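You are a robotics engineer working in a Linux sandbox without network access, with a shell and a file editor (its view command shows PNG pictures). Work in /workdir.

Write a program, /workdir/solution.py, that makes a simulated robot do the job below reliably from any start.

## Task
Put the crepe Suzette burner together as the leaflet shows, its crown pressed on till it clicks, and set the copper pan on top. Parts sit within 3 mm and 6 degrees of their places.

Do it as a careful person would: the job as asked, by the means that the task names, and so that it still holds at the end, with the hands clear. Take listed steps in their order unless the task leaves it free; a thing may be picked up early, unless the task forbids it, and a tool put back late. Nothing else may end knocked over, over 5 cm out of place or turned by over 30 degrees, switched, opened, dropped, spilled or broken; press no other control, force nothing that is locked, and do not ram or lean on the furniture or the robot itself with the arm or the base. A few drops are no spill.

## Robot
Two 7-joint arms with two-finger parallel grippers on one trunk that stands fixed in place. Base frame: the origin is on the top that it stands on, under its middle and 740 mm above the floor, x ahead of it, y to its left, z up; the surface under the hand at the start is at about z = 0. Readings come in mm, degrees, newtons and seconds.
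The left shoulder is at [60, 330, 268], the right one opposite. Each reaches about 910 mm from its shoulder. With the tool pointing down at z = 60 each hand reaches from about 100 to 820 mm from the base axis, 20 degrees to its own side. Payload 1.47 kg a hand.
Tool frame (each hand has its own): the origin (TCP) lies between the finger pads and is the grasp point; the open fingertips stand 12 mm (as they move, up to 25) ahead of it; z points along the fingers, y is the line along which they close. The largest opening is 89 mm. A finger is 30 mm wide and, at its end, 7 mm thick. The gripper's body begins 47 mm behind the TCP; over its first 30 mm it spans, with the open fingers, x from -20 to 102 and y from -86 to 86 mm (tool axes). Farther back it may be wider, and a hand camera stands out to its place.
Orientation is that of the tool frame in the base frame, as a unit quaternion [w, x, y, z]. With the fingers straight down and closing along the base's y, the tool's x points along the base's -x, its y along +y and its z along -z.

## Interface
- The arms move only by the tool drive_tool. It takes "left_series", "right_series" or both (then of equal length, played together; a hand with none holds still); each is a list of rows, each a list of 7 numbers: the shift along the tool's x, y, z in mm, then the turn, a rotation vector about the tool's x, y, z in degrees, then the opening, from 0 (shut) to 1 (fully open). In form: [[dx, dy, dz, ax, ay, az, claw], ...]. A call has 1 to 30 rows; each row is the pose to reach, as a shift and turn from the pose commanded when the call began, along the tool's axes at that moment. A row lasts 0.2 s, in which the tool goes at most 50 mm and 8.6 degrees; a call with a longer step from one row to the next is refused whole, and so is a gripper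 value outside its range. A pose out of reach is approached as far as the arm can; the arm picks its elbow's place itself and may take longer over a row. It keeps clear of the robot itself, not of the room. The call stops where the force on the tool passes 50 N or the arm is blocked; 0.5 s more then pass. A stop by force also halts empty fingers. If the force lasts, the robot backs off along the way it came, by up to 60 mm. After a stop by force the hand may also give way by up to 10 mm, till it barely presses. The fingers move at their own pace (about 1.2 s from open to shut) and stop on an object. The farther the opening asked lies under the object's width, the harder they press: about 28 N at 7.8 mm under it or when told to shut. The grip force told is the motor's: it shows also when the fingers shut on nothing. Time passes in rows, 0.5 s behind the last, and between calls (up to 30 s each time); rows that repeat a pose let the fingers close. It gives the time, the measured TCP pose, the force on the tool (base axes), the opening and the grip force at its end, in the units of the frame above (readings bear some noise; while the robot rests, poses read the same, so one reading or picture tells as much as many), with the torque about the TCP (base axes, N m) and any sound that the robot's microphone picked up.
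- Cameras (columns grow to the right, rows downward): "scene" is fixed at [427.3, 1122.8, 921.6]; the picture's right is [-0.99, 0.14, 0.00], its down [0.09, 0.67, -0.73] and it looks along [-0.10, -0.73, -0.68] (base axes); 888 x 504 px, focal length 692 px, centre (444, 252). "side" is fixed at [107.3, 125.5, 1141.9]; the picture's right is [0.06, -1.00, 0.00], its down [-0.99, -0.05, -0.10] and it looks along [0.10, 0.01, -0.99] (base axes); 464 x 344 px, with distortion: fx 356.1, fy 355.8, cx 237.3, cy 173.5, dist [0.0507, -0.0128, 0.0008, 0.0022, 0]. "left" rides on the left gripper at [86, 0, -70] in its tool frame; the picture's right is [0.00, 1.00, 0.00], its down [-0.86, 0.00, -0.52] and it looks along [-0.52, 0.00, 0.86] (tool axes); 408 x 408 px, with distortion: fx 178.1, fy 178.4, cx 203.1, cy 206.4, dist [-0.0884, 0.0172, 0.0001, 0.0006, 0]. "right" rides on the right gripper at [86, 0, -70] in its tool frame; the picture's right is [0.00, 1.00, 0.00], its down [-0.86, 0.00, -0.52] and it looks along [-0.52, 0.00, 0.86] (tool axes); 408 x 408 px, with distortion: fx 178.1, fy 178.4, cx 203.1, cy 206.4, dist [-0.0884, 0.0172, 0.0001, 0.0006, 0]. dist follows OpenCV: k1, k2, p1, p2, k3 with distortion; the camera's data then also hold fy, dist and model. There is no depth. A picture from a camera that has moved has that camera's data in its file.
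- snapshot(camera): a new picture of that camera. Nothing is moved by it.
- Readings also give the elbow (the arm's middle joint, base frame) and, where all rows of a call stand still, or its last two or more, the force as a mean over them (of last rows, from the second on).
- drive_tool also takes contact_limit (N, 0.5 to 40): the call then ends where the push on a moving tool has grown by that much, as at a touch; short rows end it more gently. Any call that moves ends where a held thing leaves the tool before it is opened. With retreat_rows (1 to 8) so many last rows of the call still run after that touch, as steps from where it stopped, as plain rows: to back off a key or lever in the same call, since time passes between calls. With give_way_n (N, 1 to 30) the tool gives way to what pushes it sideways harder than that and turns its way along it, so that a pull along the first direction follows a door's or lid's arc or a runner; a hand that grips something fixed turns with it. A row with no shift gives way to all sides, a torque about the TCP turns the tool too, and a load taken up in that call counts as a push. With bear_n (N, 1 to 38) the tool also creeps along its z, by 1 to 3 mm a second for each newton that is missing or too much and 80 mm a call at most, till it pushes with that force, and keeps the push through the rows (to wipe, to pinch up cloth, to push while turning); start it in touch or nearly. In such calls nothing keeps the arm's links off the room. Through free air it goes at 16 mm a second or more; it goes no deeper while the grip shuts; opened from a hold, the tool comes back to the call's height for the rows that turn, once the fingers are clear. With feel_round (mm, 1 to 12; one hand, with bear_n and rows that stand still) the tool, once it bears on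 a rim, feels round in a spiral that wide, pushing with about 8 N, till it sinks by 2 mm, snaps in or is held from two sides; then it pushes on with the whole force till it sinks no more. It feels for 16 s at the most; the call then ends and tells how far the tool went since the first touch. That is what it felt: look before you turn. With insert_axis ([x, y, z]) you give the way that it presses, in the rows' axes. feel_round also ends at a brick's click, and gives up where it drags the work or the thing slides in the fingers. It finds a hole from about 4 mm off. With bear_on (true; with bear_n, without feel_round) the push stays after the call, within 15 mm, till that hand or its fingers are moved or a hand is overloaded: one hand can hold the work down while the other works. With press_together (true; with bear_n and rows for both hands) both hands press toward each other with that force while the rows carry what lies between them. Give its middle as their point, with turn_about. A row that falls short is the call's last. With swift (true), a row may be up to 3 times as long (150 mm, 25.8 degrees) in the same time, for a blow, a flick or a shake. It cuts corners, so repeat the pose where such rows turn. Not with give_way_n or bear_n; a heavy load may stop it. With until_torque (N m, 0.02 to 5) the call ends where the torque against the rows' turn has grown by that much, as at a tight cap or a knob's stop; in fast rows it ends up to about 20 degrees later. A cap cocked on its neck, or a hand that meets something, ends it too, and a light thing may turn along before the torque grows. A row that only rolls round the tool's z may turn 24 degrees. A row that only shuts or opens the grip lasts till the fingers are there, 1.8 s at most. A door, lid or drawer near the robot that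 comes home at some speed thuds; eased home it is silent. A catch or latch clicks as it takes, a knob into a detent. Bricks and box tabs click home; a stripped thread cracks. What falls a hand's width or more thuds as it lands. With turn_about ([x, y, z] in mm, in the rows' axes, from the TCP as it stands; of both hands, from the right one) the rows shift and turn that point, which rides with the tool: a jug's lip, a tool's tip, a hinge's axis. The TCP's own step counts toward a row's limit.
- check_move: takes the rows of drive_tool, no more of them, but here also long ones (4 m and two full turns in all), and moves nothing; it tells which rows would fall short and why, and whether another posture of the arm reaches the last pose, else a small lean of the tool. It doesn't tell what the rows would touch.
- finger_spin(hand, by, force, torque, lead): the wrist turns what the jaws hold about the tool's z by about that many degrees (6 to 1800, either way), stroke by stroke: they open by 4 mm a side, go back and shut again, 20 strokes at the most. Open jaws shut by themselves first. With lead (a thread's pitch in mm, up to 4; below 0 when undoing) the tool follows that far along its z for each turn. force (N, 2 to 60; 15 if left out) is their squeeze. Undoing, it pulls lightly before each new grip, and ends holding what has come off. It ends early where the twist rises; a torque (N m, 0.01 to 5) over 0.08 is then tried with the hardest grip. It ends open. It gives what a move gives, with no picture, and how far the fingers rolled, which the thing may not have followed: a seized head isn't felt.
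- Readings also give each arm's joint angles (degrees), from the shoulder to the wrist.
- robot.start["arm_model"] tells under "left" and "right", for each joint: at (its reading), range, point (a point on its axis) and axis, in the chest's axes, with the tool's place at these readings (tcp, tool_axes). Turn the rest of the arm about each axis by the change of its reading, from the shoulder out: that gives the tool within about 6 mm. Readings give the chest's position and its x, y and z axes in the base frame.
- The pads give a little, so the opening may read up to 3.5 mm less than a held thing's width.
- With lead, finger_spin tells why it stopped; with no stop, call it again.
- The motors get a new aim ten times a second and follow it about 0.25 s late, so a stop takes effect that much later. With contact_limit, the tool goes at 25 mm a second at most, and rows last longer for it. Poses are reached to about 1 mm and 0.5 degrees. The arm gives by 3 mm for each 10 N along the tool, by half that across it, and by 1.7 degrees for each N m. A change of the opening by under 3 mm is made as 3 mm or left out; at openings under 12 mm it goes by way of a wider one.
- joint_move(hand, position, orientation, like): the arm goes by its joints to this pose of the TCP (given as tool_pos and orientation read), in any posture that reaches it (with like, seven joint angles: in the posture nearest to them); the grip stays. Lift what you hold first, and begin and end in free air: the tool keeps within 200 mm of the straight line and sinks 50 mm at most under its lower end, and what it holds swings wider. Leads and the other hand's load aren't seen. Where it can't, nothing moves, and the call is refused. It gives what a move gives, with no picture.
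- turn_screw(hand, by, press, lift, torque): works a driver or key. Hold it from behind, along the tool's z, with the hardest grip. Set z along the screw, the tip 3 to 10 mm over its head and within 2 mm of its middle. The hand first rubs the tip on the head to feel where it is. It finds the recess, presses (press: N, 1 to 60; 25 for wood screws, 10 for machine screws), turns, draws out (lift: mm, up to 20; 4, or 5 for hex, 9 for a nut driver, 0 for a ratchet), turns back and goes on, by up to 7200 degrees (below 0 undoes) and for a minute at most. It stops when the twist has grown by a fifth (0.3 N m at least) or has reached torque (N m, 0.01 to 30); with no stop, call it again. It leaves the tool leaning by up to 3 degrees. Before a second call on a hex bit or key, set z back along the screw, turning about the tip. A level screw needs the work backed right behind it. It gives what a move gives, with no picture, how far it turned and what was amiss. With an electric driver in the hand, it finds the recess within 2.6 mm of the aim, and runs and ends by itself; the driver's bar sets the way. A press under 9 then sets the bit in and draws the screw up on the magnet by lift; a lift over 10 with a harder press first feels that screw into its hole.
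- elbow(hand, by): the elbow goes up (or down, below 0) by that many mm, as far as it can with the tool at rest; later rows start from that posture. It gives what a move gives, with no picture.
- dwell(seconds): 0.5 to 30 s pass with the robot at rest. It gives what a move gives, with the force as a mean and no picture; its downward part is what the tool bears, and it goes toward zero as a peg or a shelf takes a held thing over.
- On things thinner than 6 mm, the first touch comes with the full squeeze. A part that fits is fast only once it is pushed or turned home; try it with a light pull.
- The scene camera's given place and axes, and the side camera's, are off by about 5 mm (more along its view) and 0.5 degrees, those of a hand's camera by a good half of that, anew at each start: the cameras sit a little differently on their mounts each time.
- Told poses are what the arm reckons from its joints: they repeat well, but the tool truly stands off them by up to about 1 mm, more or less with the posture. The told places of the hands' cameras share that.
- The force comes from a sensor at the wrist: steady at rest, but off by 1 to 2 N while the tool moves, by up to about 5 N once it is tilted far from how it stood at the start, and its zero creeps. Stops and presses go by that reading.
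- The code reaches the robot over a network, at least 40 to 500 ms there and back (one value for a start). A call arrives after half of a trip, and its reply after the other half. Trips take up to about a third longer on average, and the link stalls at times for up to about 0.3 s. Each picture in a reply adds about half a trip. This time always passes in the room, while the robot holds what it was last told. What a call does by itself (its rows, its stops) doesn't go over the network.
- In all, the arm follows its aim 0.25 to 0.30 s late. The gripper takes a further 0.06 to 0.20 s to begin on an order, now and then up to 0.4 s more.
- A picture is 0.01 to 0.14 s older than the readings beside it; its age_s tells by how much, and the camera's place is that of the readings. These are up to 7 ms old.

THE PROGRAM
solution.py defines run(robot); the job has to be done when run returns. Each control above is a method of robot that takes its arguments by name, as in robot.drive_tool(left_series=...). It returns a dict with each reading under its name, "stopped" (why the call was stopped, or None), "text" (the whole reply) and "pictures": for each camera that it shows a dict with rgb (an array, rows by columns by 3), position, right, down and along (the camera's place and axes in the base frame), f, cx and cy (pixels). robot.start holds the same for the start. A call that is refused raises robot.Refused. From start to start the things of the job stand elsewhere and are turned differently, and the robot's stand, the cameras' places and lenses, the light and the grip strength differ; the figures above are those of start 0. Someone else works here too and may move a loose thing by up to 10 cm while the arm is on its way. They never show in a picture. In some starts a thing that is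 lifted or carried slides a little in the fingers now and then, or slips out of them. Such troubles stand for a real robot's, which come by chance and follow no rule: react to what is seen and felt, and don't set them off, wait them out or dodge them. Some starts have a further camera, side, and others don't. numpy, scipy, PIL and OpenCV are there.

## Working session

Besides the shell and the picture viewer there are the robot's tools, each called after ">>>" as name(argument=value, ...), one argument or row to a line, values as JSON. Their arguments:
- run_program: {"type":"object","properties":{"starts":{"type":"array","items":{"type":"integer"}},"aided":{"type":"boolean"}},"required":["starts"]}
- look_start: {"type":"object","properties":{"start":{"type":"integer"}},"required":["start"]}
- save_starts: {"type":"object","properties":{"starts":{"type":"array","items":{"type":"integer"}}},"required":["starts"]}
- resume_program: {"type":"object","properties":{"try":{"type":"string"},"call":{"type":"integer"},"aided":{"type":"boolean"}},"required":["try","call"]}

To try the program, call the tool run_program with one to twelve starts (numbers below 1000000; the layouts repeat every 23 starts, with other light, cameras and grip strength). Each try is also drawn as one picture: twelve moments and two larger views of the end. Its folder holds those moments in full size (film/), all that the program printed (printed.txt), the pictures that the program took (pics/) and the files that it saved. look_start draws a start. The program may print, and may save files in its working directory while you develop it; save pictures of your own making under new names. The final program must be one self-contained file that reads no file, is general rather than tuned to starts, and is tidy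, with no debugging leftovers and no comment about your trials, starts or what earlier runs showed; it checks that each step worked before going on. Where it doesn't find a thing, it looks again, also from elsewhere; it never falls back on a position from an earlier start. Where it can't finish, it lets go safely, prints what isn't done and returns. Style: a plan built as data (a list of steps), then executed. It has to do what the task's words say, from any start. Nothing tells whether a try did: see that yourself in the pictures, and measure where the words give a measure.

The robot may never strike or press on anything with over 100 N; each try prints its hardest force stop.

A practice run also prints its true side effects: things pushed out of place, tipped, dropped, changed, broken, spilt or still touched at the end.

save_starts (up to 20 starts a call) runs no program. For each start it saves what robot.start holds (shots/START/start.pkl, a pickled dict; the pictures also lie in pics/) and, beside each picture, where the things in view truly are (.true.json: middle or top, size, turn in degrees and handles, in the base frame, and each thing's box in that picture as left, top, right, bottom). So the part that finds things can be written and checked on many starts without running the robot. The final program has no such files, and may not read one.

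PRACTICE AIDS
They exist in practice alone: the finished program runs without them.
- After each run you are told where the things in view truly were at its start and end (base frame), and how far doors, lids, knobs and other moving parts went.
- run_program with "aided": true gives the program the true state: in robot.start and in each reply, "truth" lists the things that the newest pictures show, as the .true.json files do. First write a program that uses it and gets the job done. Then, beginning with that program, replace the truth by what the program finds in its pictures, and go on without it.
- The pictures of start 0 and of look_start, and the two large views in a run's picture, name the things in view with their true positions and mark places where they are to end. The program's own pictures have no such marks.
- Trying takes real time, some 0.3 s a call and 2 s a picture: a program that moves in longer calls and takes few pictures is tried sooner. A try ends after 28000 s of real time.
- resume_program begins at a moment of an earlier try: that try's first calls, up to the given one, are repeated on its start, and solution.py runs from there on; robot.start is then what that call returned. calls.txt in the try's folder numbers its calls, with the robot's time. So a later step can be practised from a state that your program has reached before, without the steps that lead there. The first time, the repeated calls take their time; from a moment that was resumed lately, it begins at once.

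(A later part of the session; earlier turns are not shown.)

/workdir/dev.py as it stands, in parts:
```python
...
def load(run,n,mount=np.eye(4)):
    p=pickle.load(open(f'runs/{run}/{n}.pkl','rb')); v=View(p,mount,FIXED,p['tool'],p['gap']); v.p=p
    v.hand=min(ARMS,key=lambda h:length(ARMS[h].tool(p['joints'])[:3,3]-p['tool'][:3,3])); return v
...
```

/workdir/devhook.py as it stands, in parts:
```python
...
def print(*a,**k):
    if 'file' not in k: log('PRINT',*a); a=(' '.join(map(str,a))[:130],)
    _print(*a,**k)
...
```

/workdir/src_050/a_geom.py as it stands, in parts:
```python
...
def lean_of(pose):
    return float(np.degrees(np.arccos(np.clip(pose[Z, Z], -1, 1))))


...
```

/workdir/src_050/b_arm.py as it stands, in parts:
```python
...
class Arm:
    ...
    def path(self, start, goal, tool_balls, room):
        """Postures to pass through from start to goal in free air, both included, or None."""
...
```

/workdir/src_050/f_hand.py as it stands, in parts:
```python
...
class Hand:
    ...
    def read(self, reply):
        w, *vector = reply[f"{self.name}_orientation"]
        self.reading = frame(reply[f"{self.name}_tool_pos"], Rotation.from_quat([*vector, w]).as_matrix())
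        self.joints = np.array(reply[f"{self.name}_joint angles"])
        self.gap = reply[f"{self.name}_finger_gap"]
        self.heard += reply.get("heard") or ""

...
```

```bash
cd /workdir; ls runs | tail -20; cat dev.py; cat mkres.py; cat devhook.py; cat devtruth.py; cat src/e_reach.py
```

```text
046_start112
046_start113
046_start114
046_start115
046_start116
046_start117
046_start118
046_start119
047_start117
048_start117
049_start46
049_start48
049_start49
049_start51
049_start53
049_start54
050_start46
050_start49
050_start51
050_start54
import pickle,time,sys,glob,os
exec(''.join(open(f).read() for f in sorted(glob.glob('src/[a-e]_*.py'))+['devtruth.py']))
from show_truth import truth
from geo import save,grid
from meas import pack
np.set_printoptions(suppress=True,linewidth=200,precision=2)
ST0=pickle.load(open('shots/0/start.pkl','rb')); ARMS={h:Arm(h,ST0) for h in('left','right')}
FIXED=np.vstack([b.balls() for b in POLE+ARMS['left'].column+ARMS['right'].column])
def start_view(st,cam):
    B=[FIXED]
    for h,a in ARMS.items():
        c,r=a.balls(st[h+'_joint angles'],gripper_balls(89)); b=np.c_[c,r]; B.append(b[:10] if h==cam else b)
    return View(st['pictures'][cam],np.eye(4),np.vstack(B),ARMS[cam].tool(st[cam+'_joint angles']) if cam in ARMS else None)
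def load(run,n,mount=np.eye(4)):
    p=pickle.load(open(f'runs/{run}/{n}.pkl','rb')); v=View(p,mount,FIXED,p['tool'],p['gap']); v.p=p
    v.hand=min(ARMS,key=lambda h:length(ARMS[h].tool(p['joints'])[:3,3]-p['tool'][:3,3])); return v
def draw(v,items,zoom=2,crop=True,label=''):
    im=cv2.resize((255*np.clip(v.rgb/215.,0,1)**.75).astype(np.uint8),None,fx=zoom,fy=zoom,interpolation=cv2.INTER_CUBIC); U=[]
    for shape,pose,screens in items:
        E=v.visible(shape,pose,screens)
        if len(E)<2: continue
        uv,st=v.project(inverse(v.pose)@pose,E); n=st[:,::-1]*(1,-1)/length(st)[:,None]; o,d=v.seek(uv,n,1.25); U.append(uv)
        for q,ok in zip(uv,(d>0)&(abs(o)<.6)): cv2.circle(im,np.int32(((q+.5)*zoom-.5)*16),9,(0,255,0) if ok else (255,0,0),-1,cv2.LINE_AA,4)
    if crop and U:
        U=np.vstack(U); lo=np.maximum((U.min(0)-12)*zoom,0).astype(int); hi=((U.max(0)+12)*zoom).astype(int); im=np.ascontiguousarray(im[lo[1]:hi[1],lo[0]:hi[0]])
    cv2.putText(im,label,(2,12),0,.45,(255,0,255),1); return im
def err(shape,P,T):
    d=to_twist(inverse(T)@P)
    if shape.period==0: d=np.r_[P[:3,3]-T[:3,3],lean_of(P),0,0]
    else: d[5]=wrap(d[5],shape.period)
    return d.round(1)
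exec(''.join(open(f).read() for f in sorted(glob.glob('src/[f-i]_*.py'))))
SH={s.name:s for s in (BASE,CUP,WICK,CROWN,REGULATOR,GUARD,SUPPORT,RACK,PAN,LEAFLET)}
class Fake:
    start=ST0
def replay(run,n):
    p=pickle.load(open(f'runs/{run}/v{n}.pkl','rb')); c=Cell(Fake)
    for h,(q,g) in zip(c.hands,p['arms']):
        h.joints,h.gap,h.reading=q,g,h.arm.tool(q)
        if h.name==p['camera']: h.reading=p["tool"]; h.mount=p['mount']
    for name,P,b in p['things']: c.things.append(Thing(SH[name],P))
    for t,(name,P,b) in zip(c.things,p['things']):
        if b=='hand': h=min(c.hands,key=lambda h:length((h.pose-P)[:3,3])); h.load=t; t.ride_on(h)
        elif b: t.ride_on(c.thing(SH[b]))
    v=c.view(p['camera'],p); v.p=p; return c,v
def true_of(v,shape,near=None):
    T=[(P,t) for t in v.p['truth'] for S,P in [truth_pose(t)] if S is shape]
    return T[0][0] if near is None else min(T,key=lambda k:length((k[0]-near)[:2,3]))[0]
# mkres.py RUN N : harness that restores the cell from a saved view and goes on with the plan
import pickle,sys,glob,numpy as np
run,n=sys.argv[1],int(sys.argv[2]); p=pickle.load(open(f'runs/{run}/v{n}.pkl','rb')); M={}
for k in range(1,n+1):
    q=pickle.load(open(f'runs/{run}/v{k}.pkl','rb'))
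    if q['tool'] is not None and not np.allclose(q['mount'],np.eye(4)): M[q['camera']]=np.round(q['mount'],5).tolist()
st=pickle.load(open('shots/0/start.pkl','rb'))
AM={h:{k:np.asarray(v).tolist() for k,v in m.items()} for h,m in st['arm_model'].items()}
T=[(a,np.round(P,5).tolist(),b) for a,P,b in p['things']]
open('res.py','w').write(f'''
_AM={AM}; _M={M}; _T={T}
def _run(robot):
    robot.start=dict(robot.start,arm_model=_AM,pictures=dict(scene=0)); c=Cell(robot); SH={{s.name:s for s in (BASE,CUP,WICK,CROWN,REGULATOR,GUARD,SUPPORT,RACK,PAN,LEAFLET)}}
    c.things=[Thing(SH[a],np.array(P)) for a,P,b in _T]
    for t,(a,P,b) in zip(c.things,_T):
        if b and b!='hand': t.ride_on(c.thing(SH[b])); t.fitted=b=='burner base'
    for h in c.hands: h.mount=np.array(_M[h.name]) if h.name in _M else None; h.opening=h.gap
    plan=build_plan(); F=[i for i,s in enumerate(plan) if isinstance(s,Fitting)]
    loose=[t for t in c.things if t.shape is SUPPORT and not t.bearer]
    if loose: c.things=[t for t in c.things if t.shape is not SUPPORT or t.fitted or not t.bearer]
    fit_=[t for t in c.things if t.fitted]; cur=plan[F[len(fit_)]]
    for i in F[:len(fit_)]:
        s=plan[i]; t=min((t for t in fit_ if t.shape is s.shape),key=lambda t:length((t.pose-s.place(c).pose)[:3,3]))
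        s.hold=Hold(c,c.hands[0],t,t.shape.grasps[0],None,None,0); s.aside=Thing(t.shape,upright(300,0))
    LOST={sys.argv[4] if len(sys.argv)>4 else None}
    if LOST:
        t=[t for t in c.things if t.shape is cur.shape and not t.fitted][0]; do=cur.do
        def first(cell):
            cur.do=do; cur.aside=Thing(t.shape,t.pose,t.bearer); t.ride_on(None); t.pose=upright(*LOST); cur.hold=Hold(c,c.hands[0],t,t.shape.grasps[0],None,None,0); cur.under_way=True; raise Lost(t)
        cur.do=first
    for s in plan[F[sum(t.fitted for t in c.things)]:][:{sys.argv[3] if len(sys.argv)>3 else 1}]:
        if not carry_out(s,c): break
''')

import pickle,time,traceback
np.set_printoptions(suppress=True,linewidth=200,precision=1)
_L=open('log.txt','w'); _S=dict(n=0,truth=[],t=0,cell=None,views={})
def log(*a): print(f"{_S['t']:.0f}",*[np.round(x,2).tolist() if isinstance(x,(np.ndarray,float)) else x for x in a],file=_L,flush=True)
_print=print
def print(*a,**k):
    if 'file' not in k: log('PRINT',*a); a=(' '.join(map(str,a))[:130],)
    _print(*a,**k)
def _true(shape,pose):
    c=[]
    for t in _S['truth']:
        try: S,P=truth_pose(t)
        except Exception: continue
        if S and S.name==shape.name: c.append((length(P[:2,3]-pose[:2,3]),P,t))
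    if not c: return ''
    _,P,t=min(c,key=lambda k:k[0]); z=t['foot_top_z'][0]
    return f"err[{pose[0,3]-P[0,3]:.1f} {pose[1,3]-P[1,3]:.1f} z{pose[2,3]:.1f}/{z} y{float(wrap(yaw_of(pose)-yaw_of(P),shape.period)) if shape.period else 0:.1f} t{lean_of(pose):.1f}/{t['tilt']}]"
_fit=fit
def fit(shape,pose,views,spread,screens=(),pivot=None,hunt=True):
    t=time.time(); f=_fit(shape,pose,views,spread,screens,pivot,hunt)
    log(f"  fit {shape.name.split()[-1]} v{[getattr(v,'n','s') for v in views]} s{f.score:.2f} e{f.extent:.0f} d{to_twist(inverse(pose)@f.pose).round(1).tolist()}",_true(shape,f.pose),f'{time.time()-t:.1f}s')
    return f
_mounting=mounting
def mounting(*a):
    r=_mounting(*a); log('  mount',to_twist(r[0]),'score',r[2],_true(a[0],r[1])); return r
_cand=Chart.candidates
def _c(self,shape,allowed,count):
    r=_cand(self,shape,allowed,count); log(f'  cand {shape.name.split()[-1]} l{r[0][1]:.2f}',r[0][0][:2,3],_true(shape,r[0][0])); return r
Chart.candidates=_c
_view=Cell.view
def _v(self,camera,picture):
    v=_view(self,camera,picture); _S['n']+=1; v.n=_S['n']
    h=[h for h in self.hands if h.name==camera]
    pickle.dump(dict(picture,camera=camera,tool=v.tool,gap=h[0].gap if h else 89,mount=inverse(v.told)@v.pose,arms=[(k.joints,k.gap) for k in self.hands],truth=_S.get('last'),
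        things=[(t.shape.name,t.pose,'hand' if isinstance(t.bearer,Hand) else t.bearer and t.bearer.shape.name) for t in self.things]),open(f'v{v.n}.pkl','wb'))
    return v
Cell.view=_v
_easiest=Hold.easiest.__func__
def _ea(cls,*a):
    c=_easiest(cls,*a)
    if not c: log('--- no choice'); return c
    log('--- choice',c.hand.name,'cost',c.cost,'grasp',[id(g) for g in c.part.shape.grasps_at(c.part.pose)].index(id(c.grasp)),'tilt',180-lean_of(c.grasp.tool)); return c
Hold.easiest=classmethod(_ea)
_co=carry_out
def carry_out(step,cell):
    log('=====',step.title); r=_co(step,cell)
    if isinstance(step,Fitting) and r: log('DONE',step.shape.name.split()[-1],to_twist(inverse(step.seat)@step.hold.part.local).round(1),_true(step.shape,step.hold.part.pose),step.hold.hand.heard)
    return r
_mis=Fitting.measure
def _m(self,cell):
    _mis(self,cell); log('MISFIT',self.shape.name.split()[-1],(self.hold.part.pose-self.place(cell).pose)[:3,3],_true(self.shape,self.hold.part.pose),_true(BASE,cell.thing(BASE).pose))
Fitting.measure=_m
_sr=Fitting.sits_right
def _s2(self,cell,pose,*a):
    r=_sr(self,cell,pose,*a); log('SITS',self.shape.name.split()[-1],r,to_twist(inverse(self.place(cell).pose)@pose).round(1)); return r
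Fitting.sits_right=_s2
_plain=plainest
def plainest(fits,*a):
    f=_plain(fits,*a)
    if len(fits)>1: log('  plain',[k is f for k in fits].index(True))
    return f
_lk=Hold.look
def _l(self,*a):
    v=_lk(self,*a); log('  held z',self.part.pose[2,3],'off',to_twist(self.part.local@self.grasp.tool).round(1)); return v
Hold.look=_l
class _R:
    def __init__(s,r): s.r=r; s.Refused=r.Refused; s.start=r.start; s.take(r.start)
    def take(s,r):
        _S['t']=r.get('time') or _S['t']
        if r.get('truth') and r.get('pictures'):
            _S['last']=r['truth']; names={t['name'] for t in r['truth']}
            _S['truth']=[t for t in _S['truth'] if t['name'] not in names]+list(r['truth'])
    def __getattr__(s,n):
        def f(**k):
            h=k.get('hand') or [q[:-7] for q in list(k)+['right_series'] if q.endswith('_series')][0]
            try: r=getattr(s.r,n)(**k)
            except s.Refused as e: log('REFUSED',n,h,np.round(k.get('like',[])),str(e)[:200]); raise
            s.take(r)
            if n!='snapshot': log(n[:5],h[:1],np.round(r[h+'_tool_pos'],1),'F',np.round(r[h+'_force']),'gap',r[h+'_finger_gap'],*([f"N{r[h+'_grip_force']:.0f}"] if r[h+'_grip_force']>5 else []),*(['q',np.round(r[h+'_joint angles']).astype(int),'dq',abs(np.subtract(r[h+'_joint angles'],k['like'])).max()] if n=='joint_move' else []),'STOP '+r['stopped'][:60] if r['stopped'] else '','HEARD '+str(r['heard']) if r.get('heard') else '')
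            return r
        return f
_run=run
def run(robot):
    try: _run(_R(robot))
    except Exception: log(traceback.format_exc()); _print(traceback.format_exc()[-300:])
def truth_pose(t):
    n=t['name']; P=upright(*t['centre'][:2],0,t['yaw'])
    if n=='flame regulator': return REGULATOR,P@shift(0,47.5)@turn(Z,-90)
    if n=='copper pan': return PAN,P@shift(-55)
    if n=='pan support': return SUPPORT,P@shift(2.5,0,4)
    S={'burner base':BASE,'fuel cup':CUP,'wick block':WICK,'burner crown':CROWN,'copper wind guard':GUARD,'slotted block':RACK,'leaflet':LEAFLET}.get(n)
    return S,P


# ----------------------------------------------------------------------------
# Choosing how an arm takes a part and sets it down
# ----------------------------------------------------------------------------

@dataclass
class Stance:
    cost: float
    tool: np.ndarray    # the tool's pose at the foot of an upright stroke
    joints: np.ndarray  # the posture at its top


def crowding(clearance):
    return np.where(clearance < 3, np.inf, (np.maximum(22 - clearance, 0) / 8) ** 2)


def upstroke(arm, tool, rise, joints):
    """The postures in which the tool rises from a pose, by a height or a vector, if the arm follows without a jump."""
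    stroke = [joints]
    for offset in np.linspace(0, rise if np.ndim(rise) else (0, 0, rise), 4)[1:]:
        joints = arm.nearest(frame(offset) @ tool, stroke[-1])
        if joints is None or abs(joints - stroke[-1]).max() > 28:
            return None
        stroke.append(joints)
    return np.array(stroke)


def stance(arm, tool, rise, balls, room, limit=np.inf, like=None):
    """The best way to work an upright stroke that ends at this pose, if one costs less than limit."""
    options = arm.postures(tool)
    costs = arm.strain(options)
    if like is not None:
        wrist_flips = options[:, 5] * like[5] < 0
        costs = costs + effort(options - like) / 60 + 5 * wrist_flips
    order = np.argsort(costs)[:120:3]
    order = order[costs[order] < limit]
    if not len(order):
        return None
    costs = costs[order] + crowding(arm.clearance(options[order], balls, room))
    for best in np.argsort(costs)[:3]:
        stroke = upstroke(arm, tool, rise, options[order[best]]) if costs[best] < limit else None
        if stroke is not None:
            along = arm.strain(stroke) + crowding(arm.clearance(stroke, balls, room))
            cost = costs[best] + along.max() - along[0]
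            return Stance(cost, tool, stroke[-1]) if cost < limit else None
    return None


def best_stance(arm, tools, rise, balls, room, limit=np.inf, like=None):
    best = None
    for tool in tools if limit > 0 else ():
        best = stance(arm, tool, rise, balls, room, best.cost if best else limit, like) or best
    return best


def turns_of(shape, pose):
    """All the poses that come to the same for this shape."""
    return [pose @ turn(Z, yaw) for yaw in np.arange(0, 360, shape.period or 15)]
```

```bash
cd /workdir; cat src/b_arm.py; cat src/f_hand.py
```

```text
@dataclass
class Block:
    """A box with rounded upright edges that stands on its pose; a cylinder is all rounding."""

    pose: np.ndarray
    height: float
    radius: float = 0.0
    half_x: float = 0.0
    half_y: float = 0.0
    bore: float = 0.0
    trust: float = 1.0       # gaps count so many times over where the block's place is known closely
    least: float = -np.inf   # no gap counts as less, for a place that is only better avoided

    def placed(self, pose, trust=1.0):
        return replace(self, pose=pose @ self.pose, trust=trust)

    def distance(self, points):
        x, y, z = np.moveaxis((points - self.pose[:3, 3]) @ self.pose[:3, :3], -1, 0)
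        beside = corner_distance(abs(x) - self.half_x, abs(y) - self.half_y) - self.radius
        if self.bore:
            beside = np.maximum(beside, self.bore - np.hypot(x, y))
        return corner_distance(beside, np.maximum(-z, z - self.height))

    def balls(self):
        """Balls (x, y, z, radius) that roughly fill a block that is no wider than long."""
        radius = self.radius + self.half_y
        inset = min(radius / 2, self.height / 2)
        return placed_balls(self.pose, np.array([
            (x, 0, z, radius) for x in np.arange(-self.half_x, self.half_x + 1, 22.0)
            for z in np.arange(inset, self.height - inset + 1, 20.0)]))


def placed_balls(pose, balls):
    return np.c_[carry(pose, balls[:, :3]), balls[:, 3]]


def corner_distance(a, b):
    """Signed distance from the quadrant in which both a and b are negative."""
    return np.hypot(np.maximum(a, 0), np.maximum(b, 0)) + np.minimum(np.maximum(a, b), 0)


# ----------------------------------------------------------------------------
# The arms: kinematics, bulk and paths through free air
# ----------------------------------------------------------------------------

UPPER_ARM = np.array([52.5, 0, 293.0])
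FOREARM = np.array([-77.5, 0, 342.5])
WRIST_TO_TCP = np.array([-76.0, 0, 247.0])
FINGERS_DOWN = frame(rotation=np.diag([-1.0, 1, -1]))
CAMERA = shift(86, 0, -70) @ turn(Y, -31.15) @ turn(Z, 90)
FULL_GAP = 89.0
JOINT_WEIGHT = np.array([1, 1, 0.7, 0.8, 0.5, 0.5, 0.2])
EASY_JOINTS = ((-130, -95, -60, 30, -80, 10, -100), (130, 95, 60, 165, 80, 150, 100))  # where detours may lead
PATH_SEARCHES = ((25, 50), (13, 120), (5, 500))  # the margins that a way should keep, and the tries with each
CARRY_MARGINS = (20, 14)  # the margin in each search for a way with a load
MOST_AZIMUTH = 150.0    # no arm swings round behind its shoulder
OWN_MARGIN = 5.0        # added where an arm comes near itself
FINGERTIP_GRACE = 18.0  # fingertips may come this much nearer to the table
CARRY_HEIGHTS = (15, 45, 80, 120, 165)

# Balls (link, x, y, z, radius) that cover the left arm; the right one is its mirror image.
LINK_BALLS = np.array([
    (1, 0, -60, 0, 60), (1, 0, -52, 70, 60), (1, 0, -15, 130, 58), (1, 0, 0, 190, 55),
    (2, 25, 0, 245, 55), (2, 52, 0, 293, 58),
    (3, 0, 72, 0, 60), (3, -62, 70, 45, 62), (3, -77, 30, 110, 60), (3, -77, 0, 170, 52),
    (4, 0, 20, -120, 50), (4, 0, 55, -60, 46), (4, 0, 55, 0, 50),
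    (5, 0, 0, 0, 50), (5, -76, 0, -5, 52), (5, -76, 0, 40, 48), (5, -76, 0, 85, 48)])
UPPER_BALLS, LOWER_BALLS = slice(0, 4), slice(10, None)

# The pole that stands between the arms.
POLE = [Block(shift(), 50, radius=52), Block(shift(), 110, radius=25),
        Block(shift(-20, 0, 83), 28, radius=20, half_x=77, half_y=13),
        Block(shift(0, 0, 105) @ turn(Y, -15.3), 760, radius=24),
        Block(shift(-60, 0, 780), 200, radius=60, half_x=130)]
FENCE = Block(shift(-1100), 2000, half_x=1000)  # no arm crosses over behind the pole


def finger_reach(gap):
    """How far the fingertips stand ahead of the TCP at this opening."""
    return np.sqrt(55**2 - (gap / 2 - 8.9) ** 2) - 30


def gripper_balls(gap):
    """Balls (x, y, z, radius) in the tool frame that cover the gripper and its camera."""
    y, z = gap / 2, finger_reach(gap)
    finger = [(x, y + 4, z - back, 5) for x in (-10, 0, 10) for back in (5, 15, 25)]
    finger += [(x, y + 10, z - 36, 10) for x in (-6, 6)]
    linkage = [(0, y + 18, z - 48, 16), (0, y + 25, z - 61, 19), (0, y / 2 + 32, -72, 22)]
    side = np.array(finger + linkage + [(0, 33, -68, 29), (0, 24, -100, 37), (0, 48, -155, 15)])
    middle = [(0, 0, -68, 29), (0, 0, -135, 45), (-40, 0, -90, 22), (-40, 0, -112, 22),
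              (98, 0, -82, 22), (72, 0, -100, 13), (50, 0, -116, 13)]
    return np.vstack([side, side * (1, -1, 1, 1), middle])


def effort(turns):
    """How much it takes to turn the joints by these angles."""
    return length(turns * JOINT_WEIGHT)


def passage(start, goal, step=1.5):
    return np.linspace(start, goal, int(effort(goal - start) / step) + 2)


def grow(tree, target, free):
    """Extend a tree, a list of ways from its root, towards a posture. Gives the new way, if it gets anywhere."""
    way = tree[effort(np.array([way[-1] for way in tree]) - target).argmin()]
    postures = passage(way[-1], target)
    reached = np.cumprod(free(postures)).sum()
    if reached < min(5, len(postures)):
        return None
    tree.append(way + [target if reached == len(postures) else postures[reached * 3 // 4]])
    return tree[-1]


def shortened(way, free):
    """The way without the postures that can be left out."""
    for index in range(len(way) - 1, 1, -1):
        if free(passage(way[0], way[index])).all():
            return way[:1] + shortened(way[index:], free)
    return way[:1] + shortened(way[1:], free) if way else way


def cheapest(nodes, costs, free):
    """The cheapest free way from the first of some postures to the second, or None. Cost 0 means no leg.

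    Legs are tested only when they lie on the way; those next to a blocked one become dearer.
    """
    checked = set()
    while len(checked) < 800:
        before = dijkstra(costs, indices=1, return_predecessors=True)[1]
        route = [0]
        while route[-1] > 1 or len(route) == 1:
            route.append(before[route[-1]])
        if route[-1] < 0:
            break
        fresh = [leg for leg in zip(route, route[1:]) if leg not in checked]
        if not fresh:
            return list(nodes[route])
        for a, b in fresh:
            checked |= {(a, b), (b, a)}
            if not free(passage(nodes[a], nodes[b])).all():
                costs[a, b] = costs[b, a] = 0
                costs[[a, b]] *= 1.2
                costs[:, [a, b]] *= 1.2
    return None


class Arm:
    """The geometry of one arm. Joint angles come singly or as rows."""

    def __init__(self, name, start):
        model = start["arm_model"][name]
        self.shoulder = np.add(start["chest position"], model["point"][0])
        self.side = np.sign(self.shoulder[Y])
        self.sense = np.where(np.arange(7) % 2, 1, model["axis"][0][Z])
        self.low, self.high = np.array(model["range"]).T
        self.low[0], self.high[0] = -MOST_AZIMUTH, MOST_AZIMUTH
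        foot = shift(*self.shoulder[:2])
        self.column = [Block(foot, 20, radius=64), Block(foot, 325, radius=52),
                       Block(foot @ shift(-60), 90, radius=10, half_x=30, half_y=25)]
        self.pedestal = self.column + [Block(foot, 160, radius=64), Block(foot, 92, radius=20, half_x=72, half_y=25)]
        self.shoulder_room = Block(foot @ shift(z=205), 200, radius=120)

    def links(self, joints):
        """The place and the axes of each link; the last one is the tool."""
        angles = np.asarray(joints, float) * self.sense
        place = np.broadcast_to(self.shoulder, angles.shape[:-1] + (3,))
        axes, links = np.eye(3), []
        for index, offset in enumerate((None, None, None, UPPER_ARM, FOREARM, None, WRIST_TO_TCP)):
            if offset is not None:
                place = place + axes @ offset
            axes = axes @ spin(Y if index % 2 else Z, angles[..., index] + 180 * (index == 6))
            links.append((place, axes))
        return links

    def tool(self, joints):
        return frame(*self.links(joints)[-1])

    def balls(self, joints, tool_balls):
        """Centres and radii of the balls that cover the arm and what rides on its tool."""
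        links = self.links(joints)
        groups = [LINK_BALLS[LINK_BALLS[:, 0] == index, 1:4] * (1, self.side, 1) for index in range(6)]
        centres = [place[..., None, :] + group @ np.swapaxes(axes, -1, -2)
                   for (place, axes), group in zip(links, groups + [tool_balls[:, :3]])]
        return np.concatenate(centres, -2), np.r_[LINK_BALLS[:, 4], tool_balls[:, 3]]

    def gaps(self, joints, tool_balls, room):
        """How near the arm comes to the table, to itself and to each of the room's blocks."""
        centres, radii = self.balls(joints, tool_balls)
        lower = centres[..., LOWER_BALLS, :]
        own = length(lower[..., None, :] - centres[..., None, UPPER_BALLS, :]) - radii[UPPER_BALLS]
        own = np.min([own.min(-1)] + [block.distance(lower) for block in self.pedestal], 0)
        gaps = [centres[..., Z] - radii + np.where(radii <= 10, FINGERTIP_GRACE, 0),
                own - radii[LOWER_BALLS] - OWN_MARGIN]
        gaps += [np.maximum((block.distance(centres) - radii) * block.trust, block.least) for block in room]
        return np.stack([gap.min(-1) for gap in gaps], -1)

    def clearance(self, joints, tool_balls, room):
        return self.gaps(joints, tool_balls, room).min(-1)

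    def postures(self, pose):
        """Joint angles that put the tool there, sampled along the elbow's free swing."""
        axes = pose[:3, :3] * (-1, -1, 1)
        away = axes.T @ (pose[:3, 3] - self.shoulder)
        j7 = wrap(heading((-away[X], away[Y])) + np.arange(-180, 180, 3.0))
        wrist_axes = axes @ spin(Z, -j7)
        span = pose[:3, 3] - wrist_axes @ WRIST_TO_TCP - self.shoulder
        upper, fore = length(UPPER_ARM), length(FOREARM)
        with np.errstate(invalid="ignore"):
            j4 = np.degrees(np.arccos((length(span) ** 2 - upper**2 - fore**2) / (2 * upper * fore))
                            + np.arctan2(*UPPER_ARM[::2]) - np.arctan2(*FOREARM[::2]))
            by_elbow = spin(Y, -j4) @ UPPER_ARM + FOREARM
            by_wrist = np.einsum("nji,nj->ni", wrist_axes, span)
            roll = np.degrees(np.arcsin(-by_wrist[:, Y] / by_elbow[:, X]))
        found = []
        for j5 in (roll, wrap(180 - roll)):
            j6 = wrap(np.degrees(np.arctan2(by_elbow[:, X] * np.cos(np.radians(j5)), by_elbow[:, Z])
                                 - np.arctan2(by_wrist[:, X], by_wrist[:, Z])))
            ball = wrist_axes @ spin(Y, -j6) @ spin(Z, -j5) @ spin(Y, -j4)
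            for way in (1, -1):
                j1 = np.degrees(np.arctan2(way * ball[:, 1, 2], way * ball[:, 0, 2]))
                j2 = np.degrees(way * np.arccos(np.clip(ball[:, 2, 2], -1, 1)))
                j3 = np.degrees(np.arctan2(way * ball[:, 2, 1], -way * ball[:, 2, 0]))
                found.append(np.stack([j1, j2, j3, j4, j5, j6, j7], 1))
        joints = np.concatenate(found) * self.sense
        return joints[between(joints, self.low + 4, self.high - 4).all(1)]

    def strain(self, joints):
        """How awkward postures are: twisted, straight at elbow or wrist, or near the joints' ends."""
        spare = np.minimum(joints - self.low, self.high - joints)
        return ((joints[..., 2] / 45) ** 2 + (joints[..., 4] / 70) ** 2 + (joints[..., 6] / 200) ** 2
                + ((np.maximum(22 - spare, 0) / 10) ** 2).sum(-1)
                + (np.maximum(68 - joints[..., 3], 0) / 8) ** 2
                + (np.maximum(20 - abs(joints[..., 5]), 0) / 10) ** 2)

    def nearest(self, pose, joints):
        """The posture for this pose that lies closest to the given one, if there is any."""
        found = self.postures(pose)
        return found[effort(found - joints).argmin()] if len(found) else None

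    def freedom(self, ends, tool_balls, room, margin):
        """A test of postures on a way between two ends: they keep a margin, as far as the ends allow."""
        at_ends = self.gaps(ends, tool_balls, room)
        widening = np.array([0.7, 0.7] + [0.7 if block.least < 0 else 0.1 for block in room])

        def free(joints):
            needed = (at_ends - 3 + widening * effort(joints[:, None] - ends)[..., None]).min(1)
            return (self.gaps(joints, tool_balls, room) > np.minimum(needed, margin)).all(1)

        return free

    def path(self, start, goal, tool_balls, room):
        """Postures to pass through from start to goal in free air, both included, or None."""
        ends, chance = np.array([start, goal]), np.random.default_rng(0)
        low, high = np.min([*ends, EASY_JOINTS[0]], 0), np.max([*ends, EASY_JOINTS[1]], 0)

        def aim(nearby):
            if chance.random() < 0.4:
                return chance.normal(nearby, 9 / JOINT_WEIGHT)
            back, out = chance.uniform((-10, -30), (45, 30))
            middle = start + chance.random() * (goal - start) + (0, -back, 0, -out, 0, back + out, 0)
            return chance.normal(middle, chance.uniform(0, 15) / JOINT_WEIGHT)

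        for margin, rounds in PATH_SEARCHES:
            free = self.freedom(ends, tool_balls, room, margin)
            trees = [[start]], [[goal]]
            for count in range(rounds):
                tree, other = trees if count % 2 else trees[::-1]
                target = aim(tree[chance.integers(len(tree))][-1]) if count else goal
                branch = grow(tree, np.clip(target, low, high) if count else goal, free)
                meeting = branch and grow(other, branch[-1], free)
                if meeting and np.allclose(meeting[-1], branch[-1]):
                    way = branch + meeting[::-1]
                    return shortened(way if count % 2 else way[::-1], free)
        return None

    def low_path(self, guide, tool_balls, room):
        """Short legs near a path through free air that keep a load level and close above the table."""
        guide = np.vstack([passage(a, b, 7)[:-1] for a, b in zip(guide, guide[1:])] + guide[-1:])
        ends, end, chance = guide[[0, -1]], self.tool(guide[-1]), np.random.default_rng(0)
        on_table = end[Z, 3] - (carry(end, tool_balls[:, :3])[:, Z] - tool_balls[:, 3]).min()
        seeds = np.vstack([guide, passage(*ends, 10)])
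        stops = np.vstack([ends, guide[1:-1][self.tool(guide[1:-1])[:, Z, :3] @ end[Z, :3] > 0.98]])
        for margin in CARRY_MARGINS:
            fresh, free = [], self.freedom(ends, tool_balls, room, margin)
            for posture in chance.choice(seeds, 300):
                tool = self.tool(posture)
                place = chance.normal(tool[:2, 3], chance.uniform(20, 100))
                axes = spin(Z, chance.normal(yaw_of(tool @ inverse(end)), 10)) @ end[:3, :3]
                fresh += [self.nearest(frame([*place, on_table + height], axes), posture) for height in CARRY_HEIGHTS]
            stops = np.vstack([stops, *[posture for posture in fresh if posture is not None]])
            seeds = stops = stops[free(stops)]
            places = self.tool(stops)[:, :3, 3]
            efforts, risks = cdist(*[stops * JOINT_WEIGHT] * 2), np.maximum(places[:, Z] - on_table, 0) / 30
            short = (cdist(places, places) < 140) & (efforts < 35)
            way = cheapest(stops, short * (efforts + 5) * (1 + np.add.outer(risks, risks)), free)
            if way:
                return way
        return None


# ----------------------------------------------------------------------------
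# The hands
# ----------------------------------------------------------------------------

OTHER_POSTURE = 40.0  # joints that lie further than this from those asked for belong to another posture


class Trouble(Exception):
    """Something did not go as it should have."""


class Lost(Trouble):
    """A thing is not where it was thought to be."""

    def __init__(self, thing, how="is not where it was"):
        super().__init__(f"the {thing.shape.name} {how}")
        self.thing = thing


class Thing:
    """A shape that stands on the table or rides on a bearer: another thing or a hand."""

    def __init__(self, shape, pose, bearer=None):
        self.shape, self.bearer = shape, bearer
        self.pose = pose
        self.fitted = False

    @property
    def pose(self):
        return self.bearer.pose @ self.local if self.bearer else self.local

    @pose.setter
    def pose(self, pose):
        self.local = inverse(self.bearer.pose) @ pose if self.bearer else pose

    def ride_on(self, bearer):
        pose, self.bearer = self.pose, bearer
        self.pose = pose


class Hand:
    """One arm with its gripper, as the robot's controls move it."""

    def __init__(self, robot, name):
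        self.robot, self.name = robot, name
        self.arm = Arm(name, robot.start)
        self.mount = None
        self.load, self.load_gap = None, 0.0
        self.opening = FULL_GAP
        self.free_height = 0.0   # the height at which it last left the free air
        self.heard = ""
        self.play = np.eye(4)
        self.read(robot.start)

    @property
    def pose(self):
        return self.reading @ self.play

    def read(self, reply):
        w, *vector = reply[f"{self.name}_orientation"]
        self.reading = frame(reply[f"{self.name}_tool_pos"], Rotation.from_quat([*vector, w]).as_matrix())
        self.joints = np.array(reply[f"{self.name}_joint angles"])
        self.gap = reply[f"{self.name}_finger_gap"]
        self.heard += reply.get("heard") or ""

    def follow_camera(self, picture):
        """Reckon the tool's pose from its camera's, which takes in the joints' play."""
        self.play = inverse(self.reading) @ camera_pose(picture) @ inverse(CAMERA)

    def command(self, control, **arguments):
        """Call one of the robot's controls. Gives the reason why it was stopped, if it was."""
        reply = control(**arguments)
        self.read(reply)
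        if self.load and (self.gap < self.load_gap / 2 or "left the tool" in (reply["stopped"] or "")):
            thing, self.load = self.load, None
            thing.ride_on(None)
            raise Lost(thing)
        return reply["stopped"]

    def balls(self):
        """Balls in the tool frame that cover the gripper and its load."""
        loads = [self.load.shape.balls(self.load.local)] if self.load else []
        return np.vstack([gripper_balls(self.gap), *loads])

    def glide(self, target, pace=20.0, **options):
        """Move the tool straight to a pose, by `pace` mm a row."""
        twist = to_twist(inverse(self.pose) @ target)
        count = int(np.clip(np.ceil(max(length(twist[:3]) / pace, length(twist[3:]) / 5)), 1, 29))
        rows = [[*(twist * min(row / count, 1)).tolist(), self.opening / FULL_GAP] for row in range(1, count + 2)]
        self.command(self.robot.drive_tool, **{f"{self.name}_series": rows}, **options)

    def rise(self, height):
        self.glide(shift(z=height) @ self.pose, 12 if self.load else 20)

    def withdraw(self):
        """Go straight back up into the free air."""
        if self.pose[Z, 3] < self.free_height - 5:
            self.rise(self.free_height - self.pose[Z, 3])

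    def grip(self, opening):
        self.opening = opening
        self.glide(self.pose)

    def swing(self, goal):
        """Go straight through joint space, in legs that the controller accepts. Tells whether it took this posture."""
        poses = self.arm.tool(np.linspace(self.joints, goal, 21))
        places = poses[:, :3, 3]
        bow = length(places - np.linspace(places[0], places[-1], 21)).max()
        if bow < 100 and places[:, Z].min() > places[[0, -1], Z].min() - 30:
            *vector, w = Rotation.from_matrix(poses[-1, :3, :3]).as_quat().tolist()
            try:
                stopped = self.command(self.robot.joint_move, hand=self.name, position=places[-1].tolist(),
                                       orientation=[w, *vector], like=goal.tolist())
            except self.robot.Refused as refusal:
                if abs(goal - self.joints).max() < 15:
                    raise Trouble(f"the {self.name} arm cannot go on: {refusal}") from None
            else:
                if stopped:
                    raise Trouble(f"the {self.name} arm was stopped: {stopped}")
                return effort(self.joints - goal) < OTHER_POSTURE
        return self.swing((self.joints + goal) / 2) and self.swing(goal)

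    def follow(self, path):
        """Pass through these postures into the free air. Tells whether the arm has kept to them."""
        kept = all(self.swing(posture) for posture in path[1:])
        if kept:
            self.free_height = self.pose[Z, 3]
        return kept
```

```bash
cd /workdir; ls runs/050_start51 | grep -c pkl; tail -40 runs/050_start51/log.txt | cut -c1-200; cat runs/050_start51/printed.txt | tail; cat ev.sh
```

```text
78
380   fit guard v[73, 74, 75] s0.64 e839 d[-10.6, 0.1, 0.5, 0.1, 2.9, 3.5] err[38.1 -19.3 z60.1/-2.0 y-0.1 t90.0/90] 0.2s
380   fit guard v[73, 74, 75] s0.66 e812 d[-0.2, -0.0, 0.0, 0.0, 0.1, 1.5] err[38.0 -19.2 z60.4/-2.0 y178.8 t90.1/90] 0.2s
380   fit guard v[73, 74, 75] s0.78 e942 d[0.0, 0.0, 0.0, -0.0, 0.0, -0.0] err[-36.6 19.1 z60.2/-2.0 y-0.2 t90.1/90] 0.2s
412 joint l [517.5, 300.6, 381.4] F [0.0, 0.0, -0.0] gap 34.8 q [6, -7, 2, 101, -8, 81, -64] dq 1.3  
415 joint l [201.5, 533.9, 342.5] F [-0.0, 0.0, -0.0] gap 34.8 q [-54, -45, -1, 135, -1, 90, 1] dq 1.5  
417 joint r [332.6, -241.2, 175.6] F [-0.0, -0.0, -0.0] gap 0.0 N23 q [8, -34, 10, 156, 6, 58, -28] dq 0.55  
420 joint r [353.9, -183.9, 175.7] F [1.0, -0.0, -0.0] gap 0.0 N23 q [10, -26, 8, 152, 23, 54, 84] dq 0.74  
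425 joint r [349.4, -255.3, 277.0] F [0.0, -1.0, 2.0] gap 0.0 N23 q [15, -64, 4, 165, -6, 49, -101] dq 0.61  
427 joint r [392.5, -231.5, 176.4] F [-0.0, -1.0, 1.0] gap 0.0 N22 q [18, -29, 3, 157, -13, 41, -130] dq 0.97  
427   fit guard v[76, 77, 78] s0.78 e1205 d[0.4, -0.6, -0.1, 0.0, -0.2, -0.1] err[-36.9 18.8 z60.8/-2.0 y-0.1 t90.0/90] 0.3s
427   fit guard v[76, 77, 78] s0.78 e1206 d[0.0, 0.0, 0.0, 0.0, -0.0, 0.0] err[-36.9 18.8 z60.8/-2.0 y-0.1 t90.0/90] 0.2s
427   fit guard v[76, 77, 78] s0.71 e827 d[0.0, -0.1, 0.0, -0.1, 0.0, 0.7] err[-36.9 18.7 z60.7/-2.0 y-179.9 t90.0/90] 0.2s
427   fit guard v[76, 77, 78] s0.71 e835 d[-0.1, 0.0, 0.0, 0.1, 0.1, 0.7] err[-36.9 18.7 z60.7/-2.0 y-180.0 t90.0/90] 0.2s
427   fit guard v[76, 77, 78] s0.63 e905 d[-0.1, 0.1, -0.0, 0.2, 0.0, -1.6] err[38.0 -19.4 z60.7/-2.0 y0.0 t90.0/90] 0.2s
427   fit guard v[76, 77, 78] s0.56 e1214 d[0.1, 0.1, 0.0, -0.0, -0.1, -4.0] err[37.9 -19.4 z60.7/-2.0 y-180.0 t90.0/90] 0.2s
427   fit guard v[76, 77, 78] s0.62 e921 d[-0.0, -0.1, -0.0, -0.1, 0.1, -1.2] err[38.0 -19.4 z60.7/-2.0 y0.1 t90.0/90] 0.2s
427 ===== take the wind guard off the burner
427 --- no choice
427 --- no choice
427 PRINT take the wind guard off the burner: no hand can reach it
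427 --- no choice
427 --- no choice
427 PRINT take the wind guard off the burner: no hand can reach it
427 --- no choice
427 --- no choice
427 PRINT take the wind guard off the burner: no hand can reach it
427 --- no choice
427 --- no choice
427 PRINT take the wind guard off the burner: no hand can reach it
427 --- no choice
427 --- no choice
427 PRINT take the wind guard off the burner: no hand can reach it
427 --- no choice
427 --- no choice
427 PRINT take the wind guard off the burner: no hand can reach it
427 --- no choice
427 --- no choice
427 PRINT take the wind guard off the burner: no hand can reach it
452 joint r [201.6, -533.7, 343.4] F [0.0, -0.0, -0.0] gap 0.0 N22 q [-53, -45, -1, 135, -1, 90, 1] dq 1.6  
452 PRINT Not done: set the wind guard over them; see which way the pan supports face; set pan support 1 in its notch; set pan support 2 in its notch; set pan support 3 in its notch; set the pan on to
set the wind guard over them: the wind guard is not where it was
take the wind guard off the burner: no hand can reach it
take the wind guard off the burner: no hand can reach it
take the wind guard off the burner: no hand can reach it
take the wind guard off the burner: no hand can reach it
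take the wind guard off the burner: no hand can reach it
take the wind guard off the burner: no hand can reach it
take the wind guard off the burner: no hand can reach it
Not done: set the wind guard over them; see which way the pan supports face; set pan support 1 in its notch; set pan support 2 in 
#!/bin/bash
# ev.sh RUN from-pattern n : events with only good fits, duplicates squeezed
awk "/$2/{f=1} f" /workdir/runs/$1/log.txt | grep -vE "^[0-9]+ joint [^S]*$|plain|cand" | awk -v p="${4:-fit}" '{ if ($2=="fit") { k=$1 $3 $4; s=substr($5,2)+0; if (k!=key) { if (key!="") print line; key=k; best=-1 } if (s>best) {best=s; line=$0} } else { if (key!="") print line; key=""; print } }' | sed -E 's/ [0-9.]+s$//; s/-0\.0/0/g; s/\.0([], ])/\1/g; s/, /,/g; s/  +/ /g; s/ d\[[^]]*\]//' | cut -c1-120 | head -${3:-50}
```

```bash
cd /workdir; cat > lg1.py <<'E'
exec(open('dev.py').read())
for run in sorted(glob.glob('runs/0[45]*')):
    last=None
    ns=sorted(int(os.path.basename(f)[1:-4]) for f in glob.glob(run+'/v*.pkl'))
    if not any(k in run for k in('049_','050_')): continue
    for n in ns:
        p=pickle.load(open(f'{run}/v{n}.pkl','rb'))
        for name,P,b in p['things']:
            if name=='wind guard' and not b and 60<lean_of(P)<120:
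                s=(P[2,:3].round(2).tolist(),P[:3,3].round().tolist())
                if s!=last: print(run,n,s)
                last=s
E
python lg1.py; cat src/d_vision.py | sed -n '/^class Chart/,$p'
```

```text
runs/049_start46 86 ([-0.0, -1.0, 0.0], [432.0, 225.0, 60.0])
runs/049_start46 89 ([-0.01, -1.0, -0.0], [432.0, 225.0, 60.0])
runs/049_start46 90 ([-0.0, -1.0, -0.0], [432.0, 224.0, 60.0])
runs/049_start46 91 ([0.01, -1.0, -0.01], [430.0, 224.0, 60.0])
runs/049_start46 92 ([0.05, -1.0, -0.0], [430.0, 225.0, 60.0])
runs/049_start46 93 ([0.05, -1.0, -0.0], [431.0, 225.0, 60.0])
runs/049_start46 94 ([0.05, -1.0, 0.0], [431.0, 225.0, 59.0])
runs/049_start46 95 ([-0.08, -1.0, -0.0], [431.0, 227.0, 60.0])
runs/049_start46 99 ([0.02, -1.0, -0.01], [462.0, 262.0, 60.0])
runs/049_start46 102 ([0.03, -1.0, -0.0], [461.0, 262.0, 60.0])
runs/049_start46 103 ([0.04, -1.0, -0.0], [462.0, 263.0, 61.0])
runs/049_start46 107 ([0.94, 0.35, -0.01], [454.0, 262.0, 60.0])
runs/049_start46 110 ([-0.17, -0.99, 0.0], [453.0, 262.0, 60.0])
runs/049_start46 111 ([-0.17, -0.99, -0.0], [454.0, 263.0, 60.0])
runs/049_start46 115 ([0.88, 0.48, -0.0], [457.0, 280.0, 60.0])
runs/049_start49 82 ([0.03, -1.0, 0.0], [315.0, 170.0, 59.0])
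runs/049_start49 85 ([0.85, 0.53, 0.0], [315.0, 170.0, 59.0])
runs/049_start49 86 ([0.85, 0.52, 0.01], [313.0, 172.0, 59.0])
runs/049_start49 87 ([0.85, 0.52, 0.0], [311.0, 169.0, 60.0])
runs/049_start49 88 ([0.86, 0.5, 0.01], [312.0, 170.0, 59.0])
runs/049_start49 89 ([0.87, 0.49, 0.02], [312.0, 170.0, 59.0])
runs/049_start49 93 ([-0.04, -1.0, 0.0], [313.0, 183.0, 60.0])
runs/049_start49 96 ([0.88, 0.47, 0.0], [314.0, 183.0, 60.0])
runs/049_start49 97 ([0.88, 0.48, -0.01], [313.0, 183.0, 60.0])
runs/049_start49 98 ([0.88, 0.47, -0.0], [314.0, 183.0, 60.0])
runs/049_start49 99 ([0.89, 0.46, 0.02], [309.0, 179.0, 57.0])
runs/049_start49 100 ([0.87, 0.49, -0.0], [305.0, 177.0, 61.0])
runs/049_start49 101 ([0.87, 0.49, -0.0], [305.0, 179.0, 67.0])
runs/049_start49 102 ([0.89, 0.46, 0.0], [304.0, 177.0, 63.0])
runs/050_start46 64 ([0.73, -0.68, 0.0], [343.0, 273.0, 59.0])
runs/050_start46 70 ([-0.02, -1.0, -0.0], [336.0, 255.0, 59.0])
runs/050_start46 73 ([-0.02, -1.0, -0.0], [336.0, 256.0, 60.0])
runs/050_start49 80 ([0.01, -1.0, 0.0], [282.0, 161.0, 60.0])
runs/050_start49 83 ([0.01, -1.0, -0.0], [283.0, 161.0, 60.0])
runs/050_start49 84 ([0.0, -1.0, -0.0], [283.0, 161.0, 60.0])
runs/050_start51 76 ([0.03, -1.0, -0.0], [359.0, -219.0, 60.0])
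class Chart:
    """What some views show of a stretch of the table, mapped from above at any height."""

    def __init__(self, views, low, high, cell=2.0):
        self.views, self.cell, self.spectra = views, cell, {}
        counts = [next_fast_len(int(span / cell)) for span in np.subtract(high, low)]
        self.places = np.dstack(np.indices(counts[::-1])[::-1]) * cell + low

    def spectrum(self, kind, z):
        """The evidence for edges or for a tint at this height, ready for correlating."""
        if (kind, z) not in self.spectra:
            total, weights = 0, 0.01
            plane = np.float32(np.dstack([self.places, np.full(self.places.shape[:2], z)]))
            for view in self.views:
                points = cv2.transform(plane, inverse(view.pose)[:3])
                pixels = view.pixels(points)
                footprint = length(points) ** 3 / float(view.focal[0] ** 2 * abs(view.pose[Z, 3] - z))
                weight = sample(view.open, pixels) / footprint
                if kind == EDGE:
                    tensor = edge_tensor(sample(np.float32(view.rgb), pixels, cv2.INTER_CUBIC), 0.7)
                    evidence = edge_fields(tensor, self.cell * 0.8, [1.0])[0] @ np.complex64([1, 1j])
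                elif kind == INK:
                    grey = cv2.blur(sample(view.rgb.mean(2), pixels), (3, 3)) + 20
                    paper = cv2.morphologyEx(grey, cv2.MORPH_CLOSE, np.ones((round(100 / self.cell),) * 2))
                    evidence = np.clip((0.88 - grey / paper) / 0.15, 0, 1)
                else:
                    evidence = sample(view.tints[kind], pixels)
                total, weights = total + weight * evidence, weights + weight
            self.spectra[kind, z] = fft2((total / weights).astype(np.complex64))
        return self.spectra[kind, z]

    def likeness(self, marks, pose):
        """How much each place looks like these marks, if they are posed so about it."""
        total = 0
        for kind, samples, weight in marks:
            samples = moved(pose, samples)
            stencil = np.zeros(self.places.shape[:2], np.complex64)
            columns, rows = np.round(samples[:, :2] / self.cell).astype(int).T
            values = doubled_direction(samples[:, 3:]) @ (1, 1j) if kind == EDGE else 1
            np.add.at(stencil, (rows, columns), values * weight / len(samples))
            total = total + self.spectrum(kind, round(samples[0, Z])) * fft2(stencil).conj()
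        return ifft2(total).real

    def candidates(self, shape, allowed, count):
        """The likeliest poses of a shape among the allowed places, with their likeness."""
        yaws = np.arange(0, 360, 4.5)
        ways = [(shape.marks, turn(Z, yaw)) for yaw in yaws[yaws <= (shape.period if shape is not GUARD else 0)]]
        ways += [(shape.side_marks, turn(Z, yaw) @ side) for side in shape.sides[:2] for yaw in yaws[::2]
                 if shape.side_marks]
        best, best_way = np.full(allowed.shape, -1.0), np.zeros(allowed.shape, int)
        for index, way in enumerate(ways):
            likeness = self.likeness(*way)
            best_way[likeness > best] = index
            best = np.maximum(best, likeness)
        self.spectra.clear()
        best, found = np.where(allowed, best, -1), []
        for _ in range(count):
            peak = np.unravel_index(best.argmax(), best.shape)
            found.append((shift(*self.places[peak]) @ ways[best_way[peak]][1], best[peak]))
            best[length(self.places - self.places[peak]) < 20] = -1
        return found

    def relief(self, things):
        """How high these things stand over each place."""
        heights = np.zeros(self.places.shape[:2], np.float32)
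        for thing in things:
            points = carry(thing.pose, thing.shape.edges[:, :3])
            under = between(self.places, points.min(0)[:2] - 2, points.max(0)[:2] + 2).all(-1)
            for z in np.arange(1, points[:, Z].max(), 2):
                local = carry(inverse(thing.pose), np.insert(self.places[under], Z, z, 1))
                heights[under] = np.maximum(heights[under], (z + 1) * thing.shape.solid(*local.T))
        return heights

    def tumbled(self, shape, relief, middle, count):
        """The likeliest poses of a shape that has fallen near a place and lies as low as the relief lets it."""
        places = self.places[::2, ::2][(abs(self.places[::2, ::2] - middle) < 52).all(-1)]
        points = shape.edges[::1 + len(shape.edges) // 150, :3]
        ways = [(turn(Z, yaw) @ side, LEANS if index < 2 else LEANS[:1])
                for index, side in enumerate(shape.sides) for yaw in range(0, 360, 12)]
        ways += [(turn(Z, yaw), LEANS) for yaw in range(0, 360 if shape.period and shape is not GUARD else 1, 8)]
        poses, merits = [], []
        for way, leans in ways:
            leaning = leans @ frame(rotation=way[:3, :3]) @ shift(*-points.mean(0))
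            lifts = np.array([
                (sample(relief, (places[:, None] + below[:, :2] - self.places[0, 0]) / self.cell, cv2.INTER_NEAREST)
                 - below[:, Z]).max(1) for below in (carry(lean, points) for lean in leaning)])
            lean, place = np.nonzero((lifts < lifts.min(0) + 4) | (lifts == lifts[0]))
            spots = frame(np.c_[places[place], lifts[lean, place]])
            sights = [(view, edges[::3]) for view, edges in
                      sights_of(shape, shift(*middle, np.median(lifts[0])) @ leaning[0], self.views, ())]
            rough = agreement(sights, spots @ leaning[lean], 0)
            best = np.argsort(-rough)[:15]
            poses.append(np.concatenate(spots[best, None] @ JOSTLES @ leaning[lean[best], None]))
            merits.append(np.repeat(rough[best], len(JOSTLES)) / 3 + agreement(sights, poses[-1], 1))
        poses, merits = np.vstack(poses), np.concatenate(merits)
        for _ in range(count):
            best = poses[merits.argmax()]
            merits[length((poses - best)[:, :3] @ np.c_[points[::30], np.ones(len(points[::30]))].T).max(1) < 18] = -1
            yield best
```

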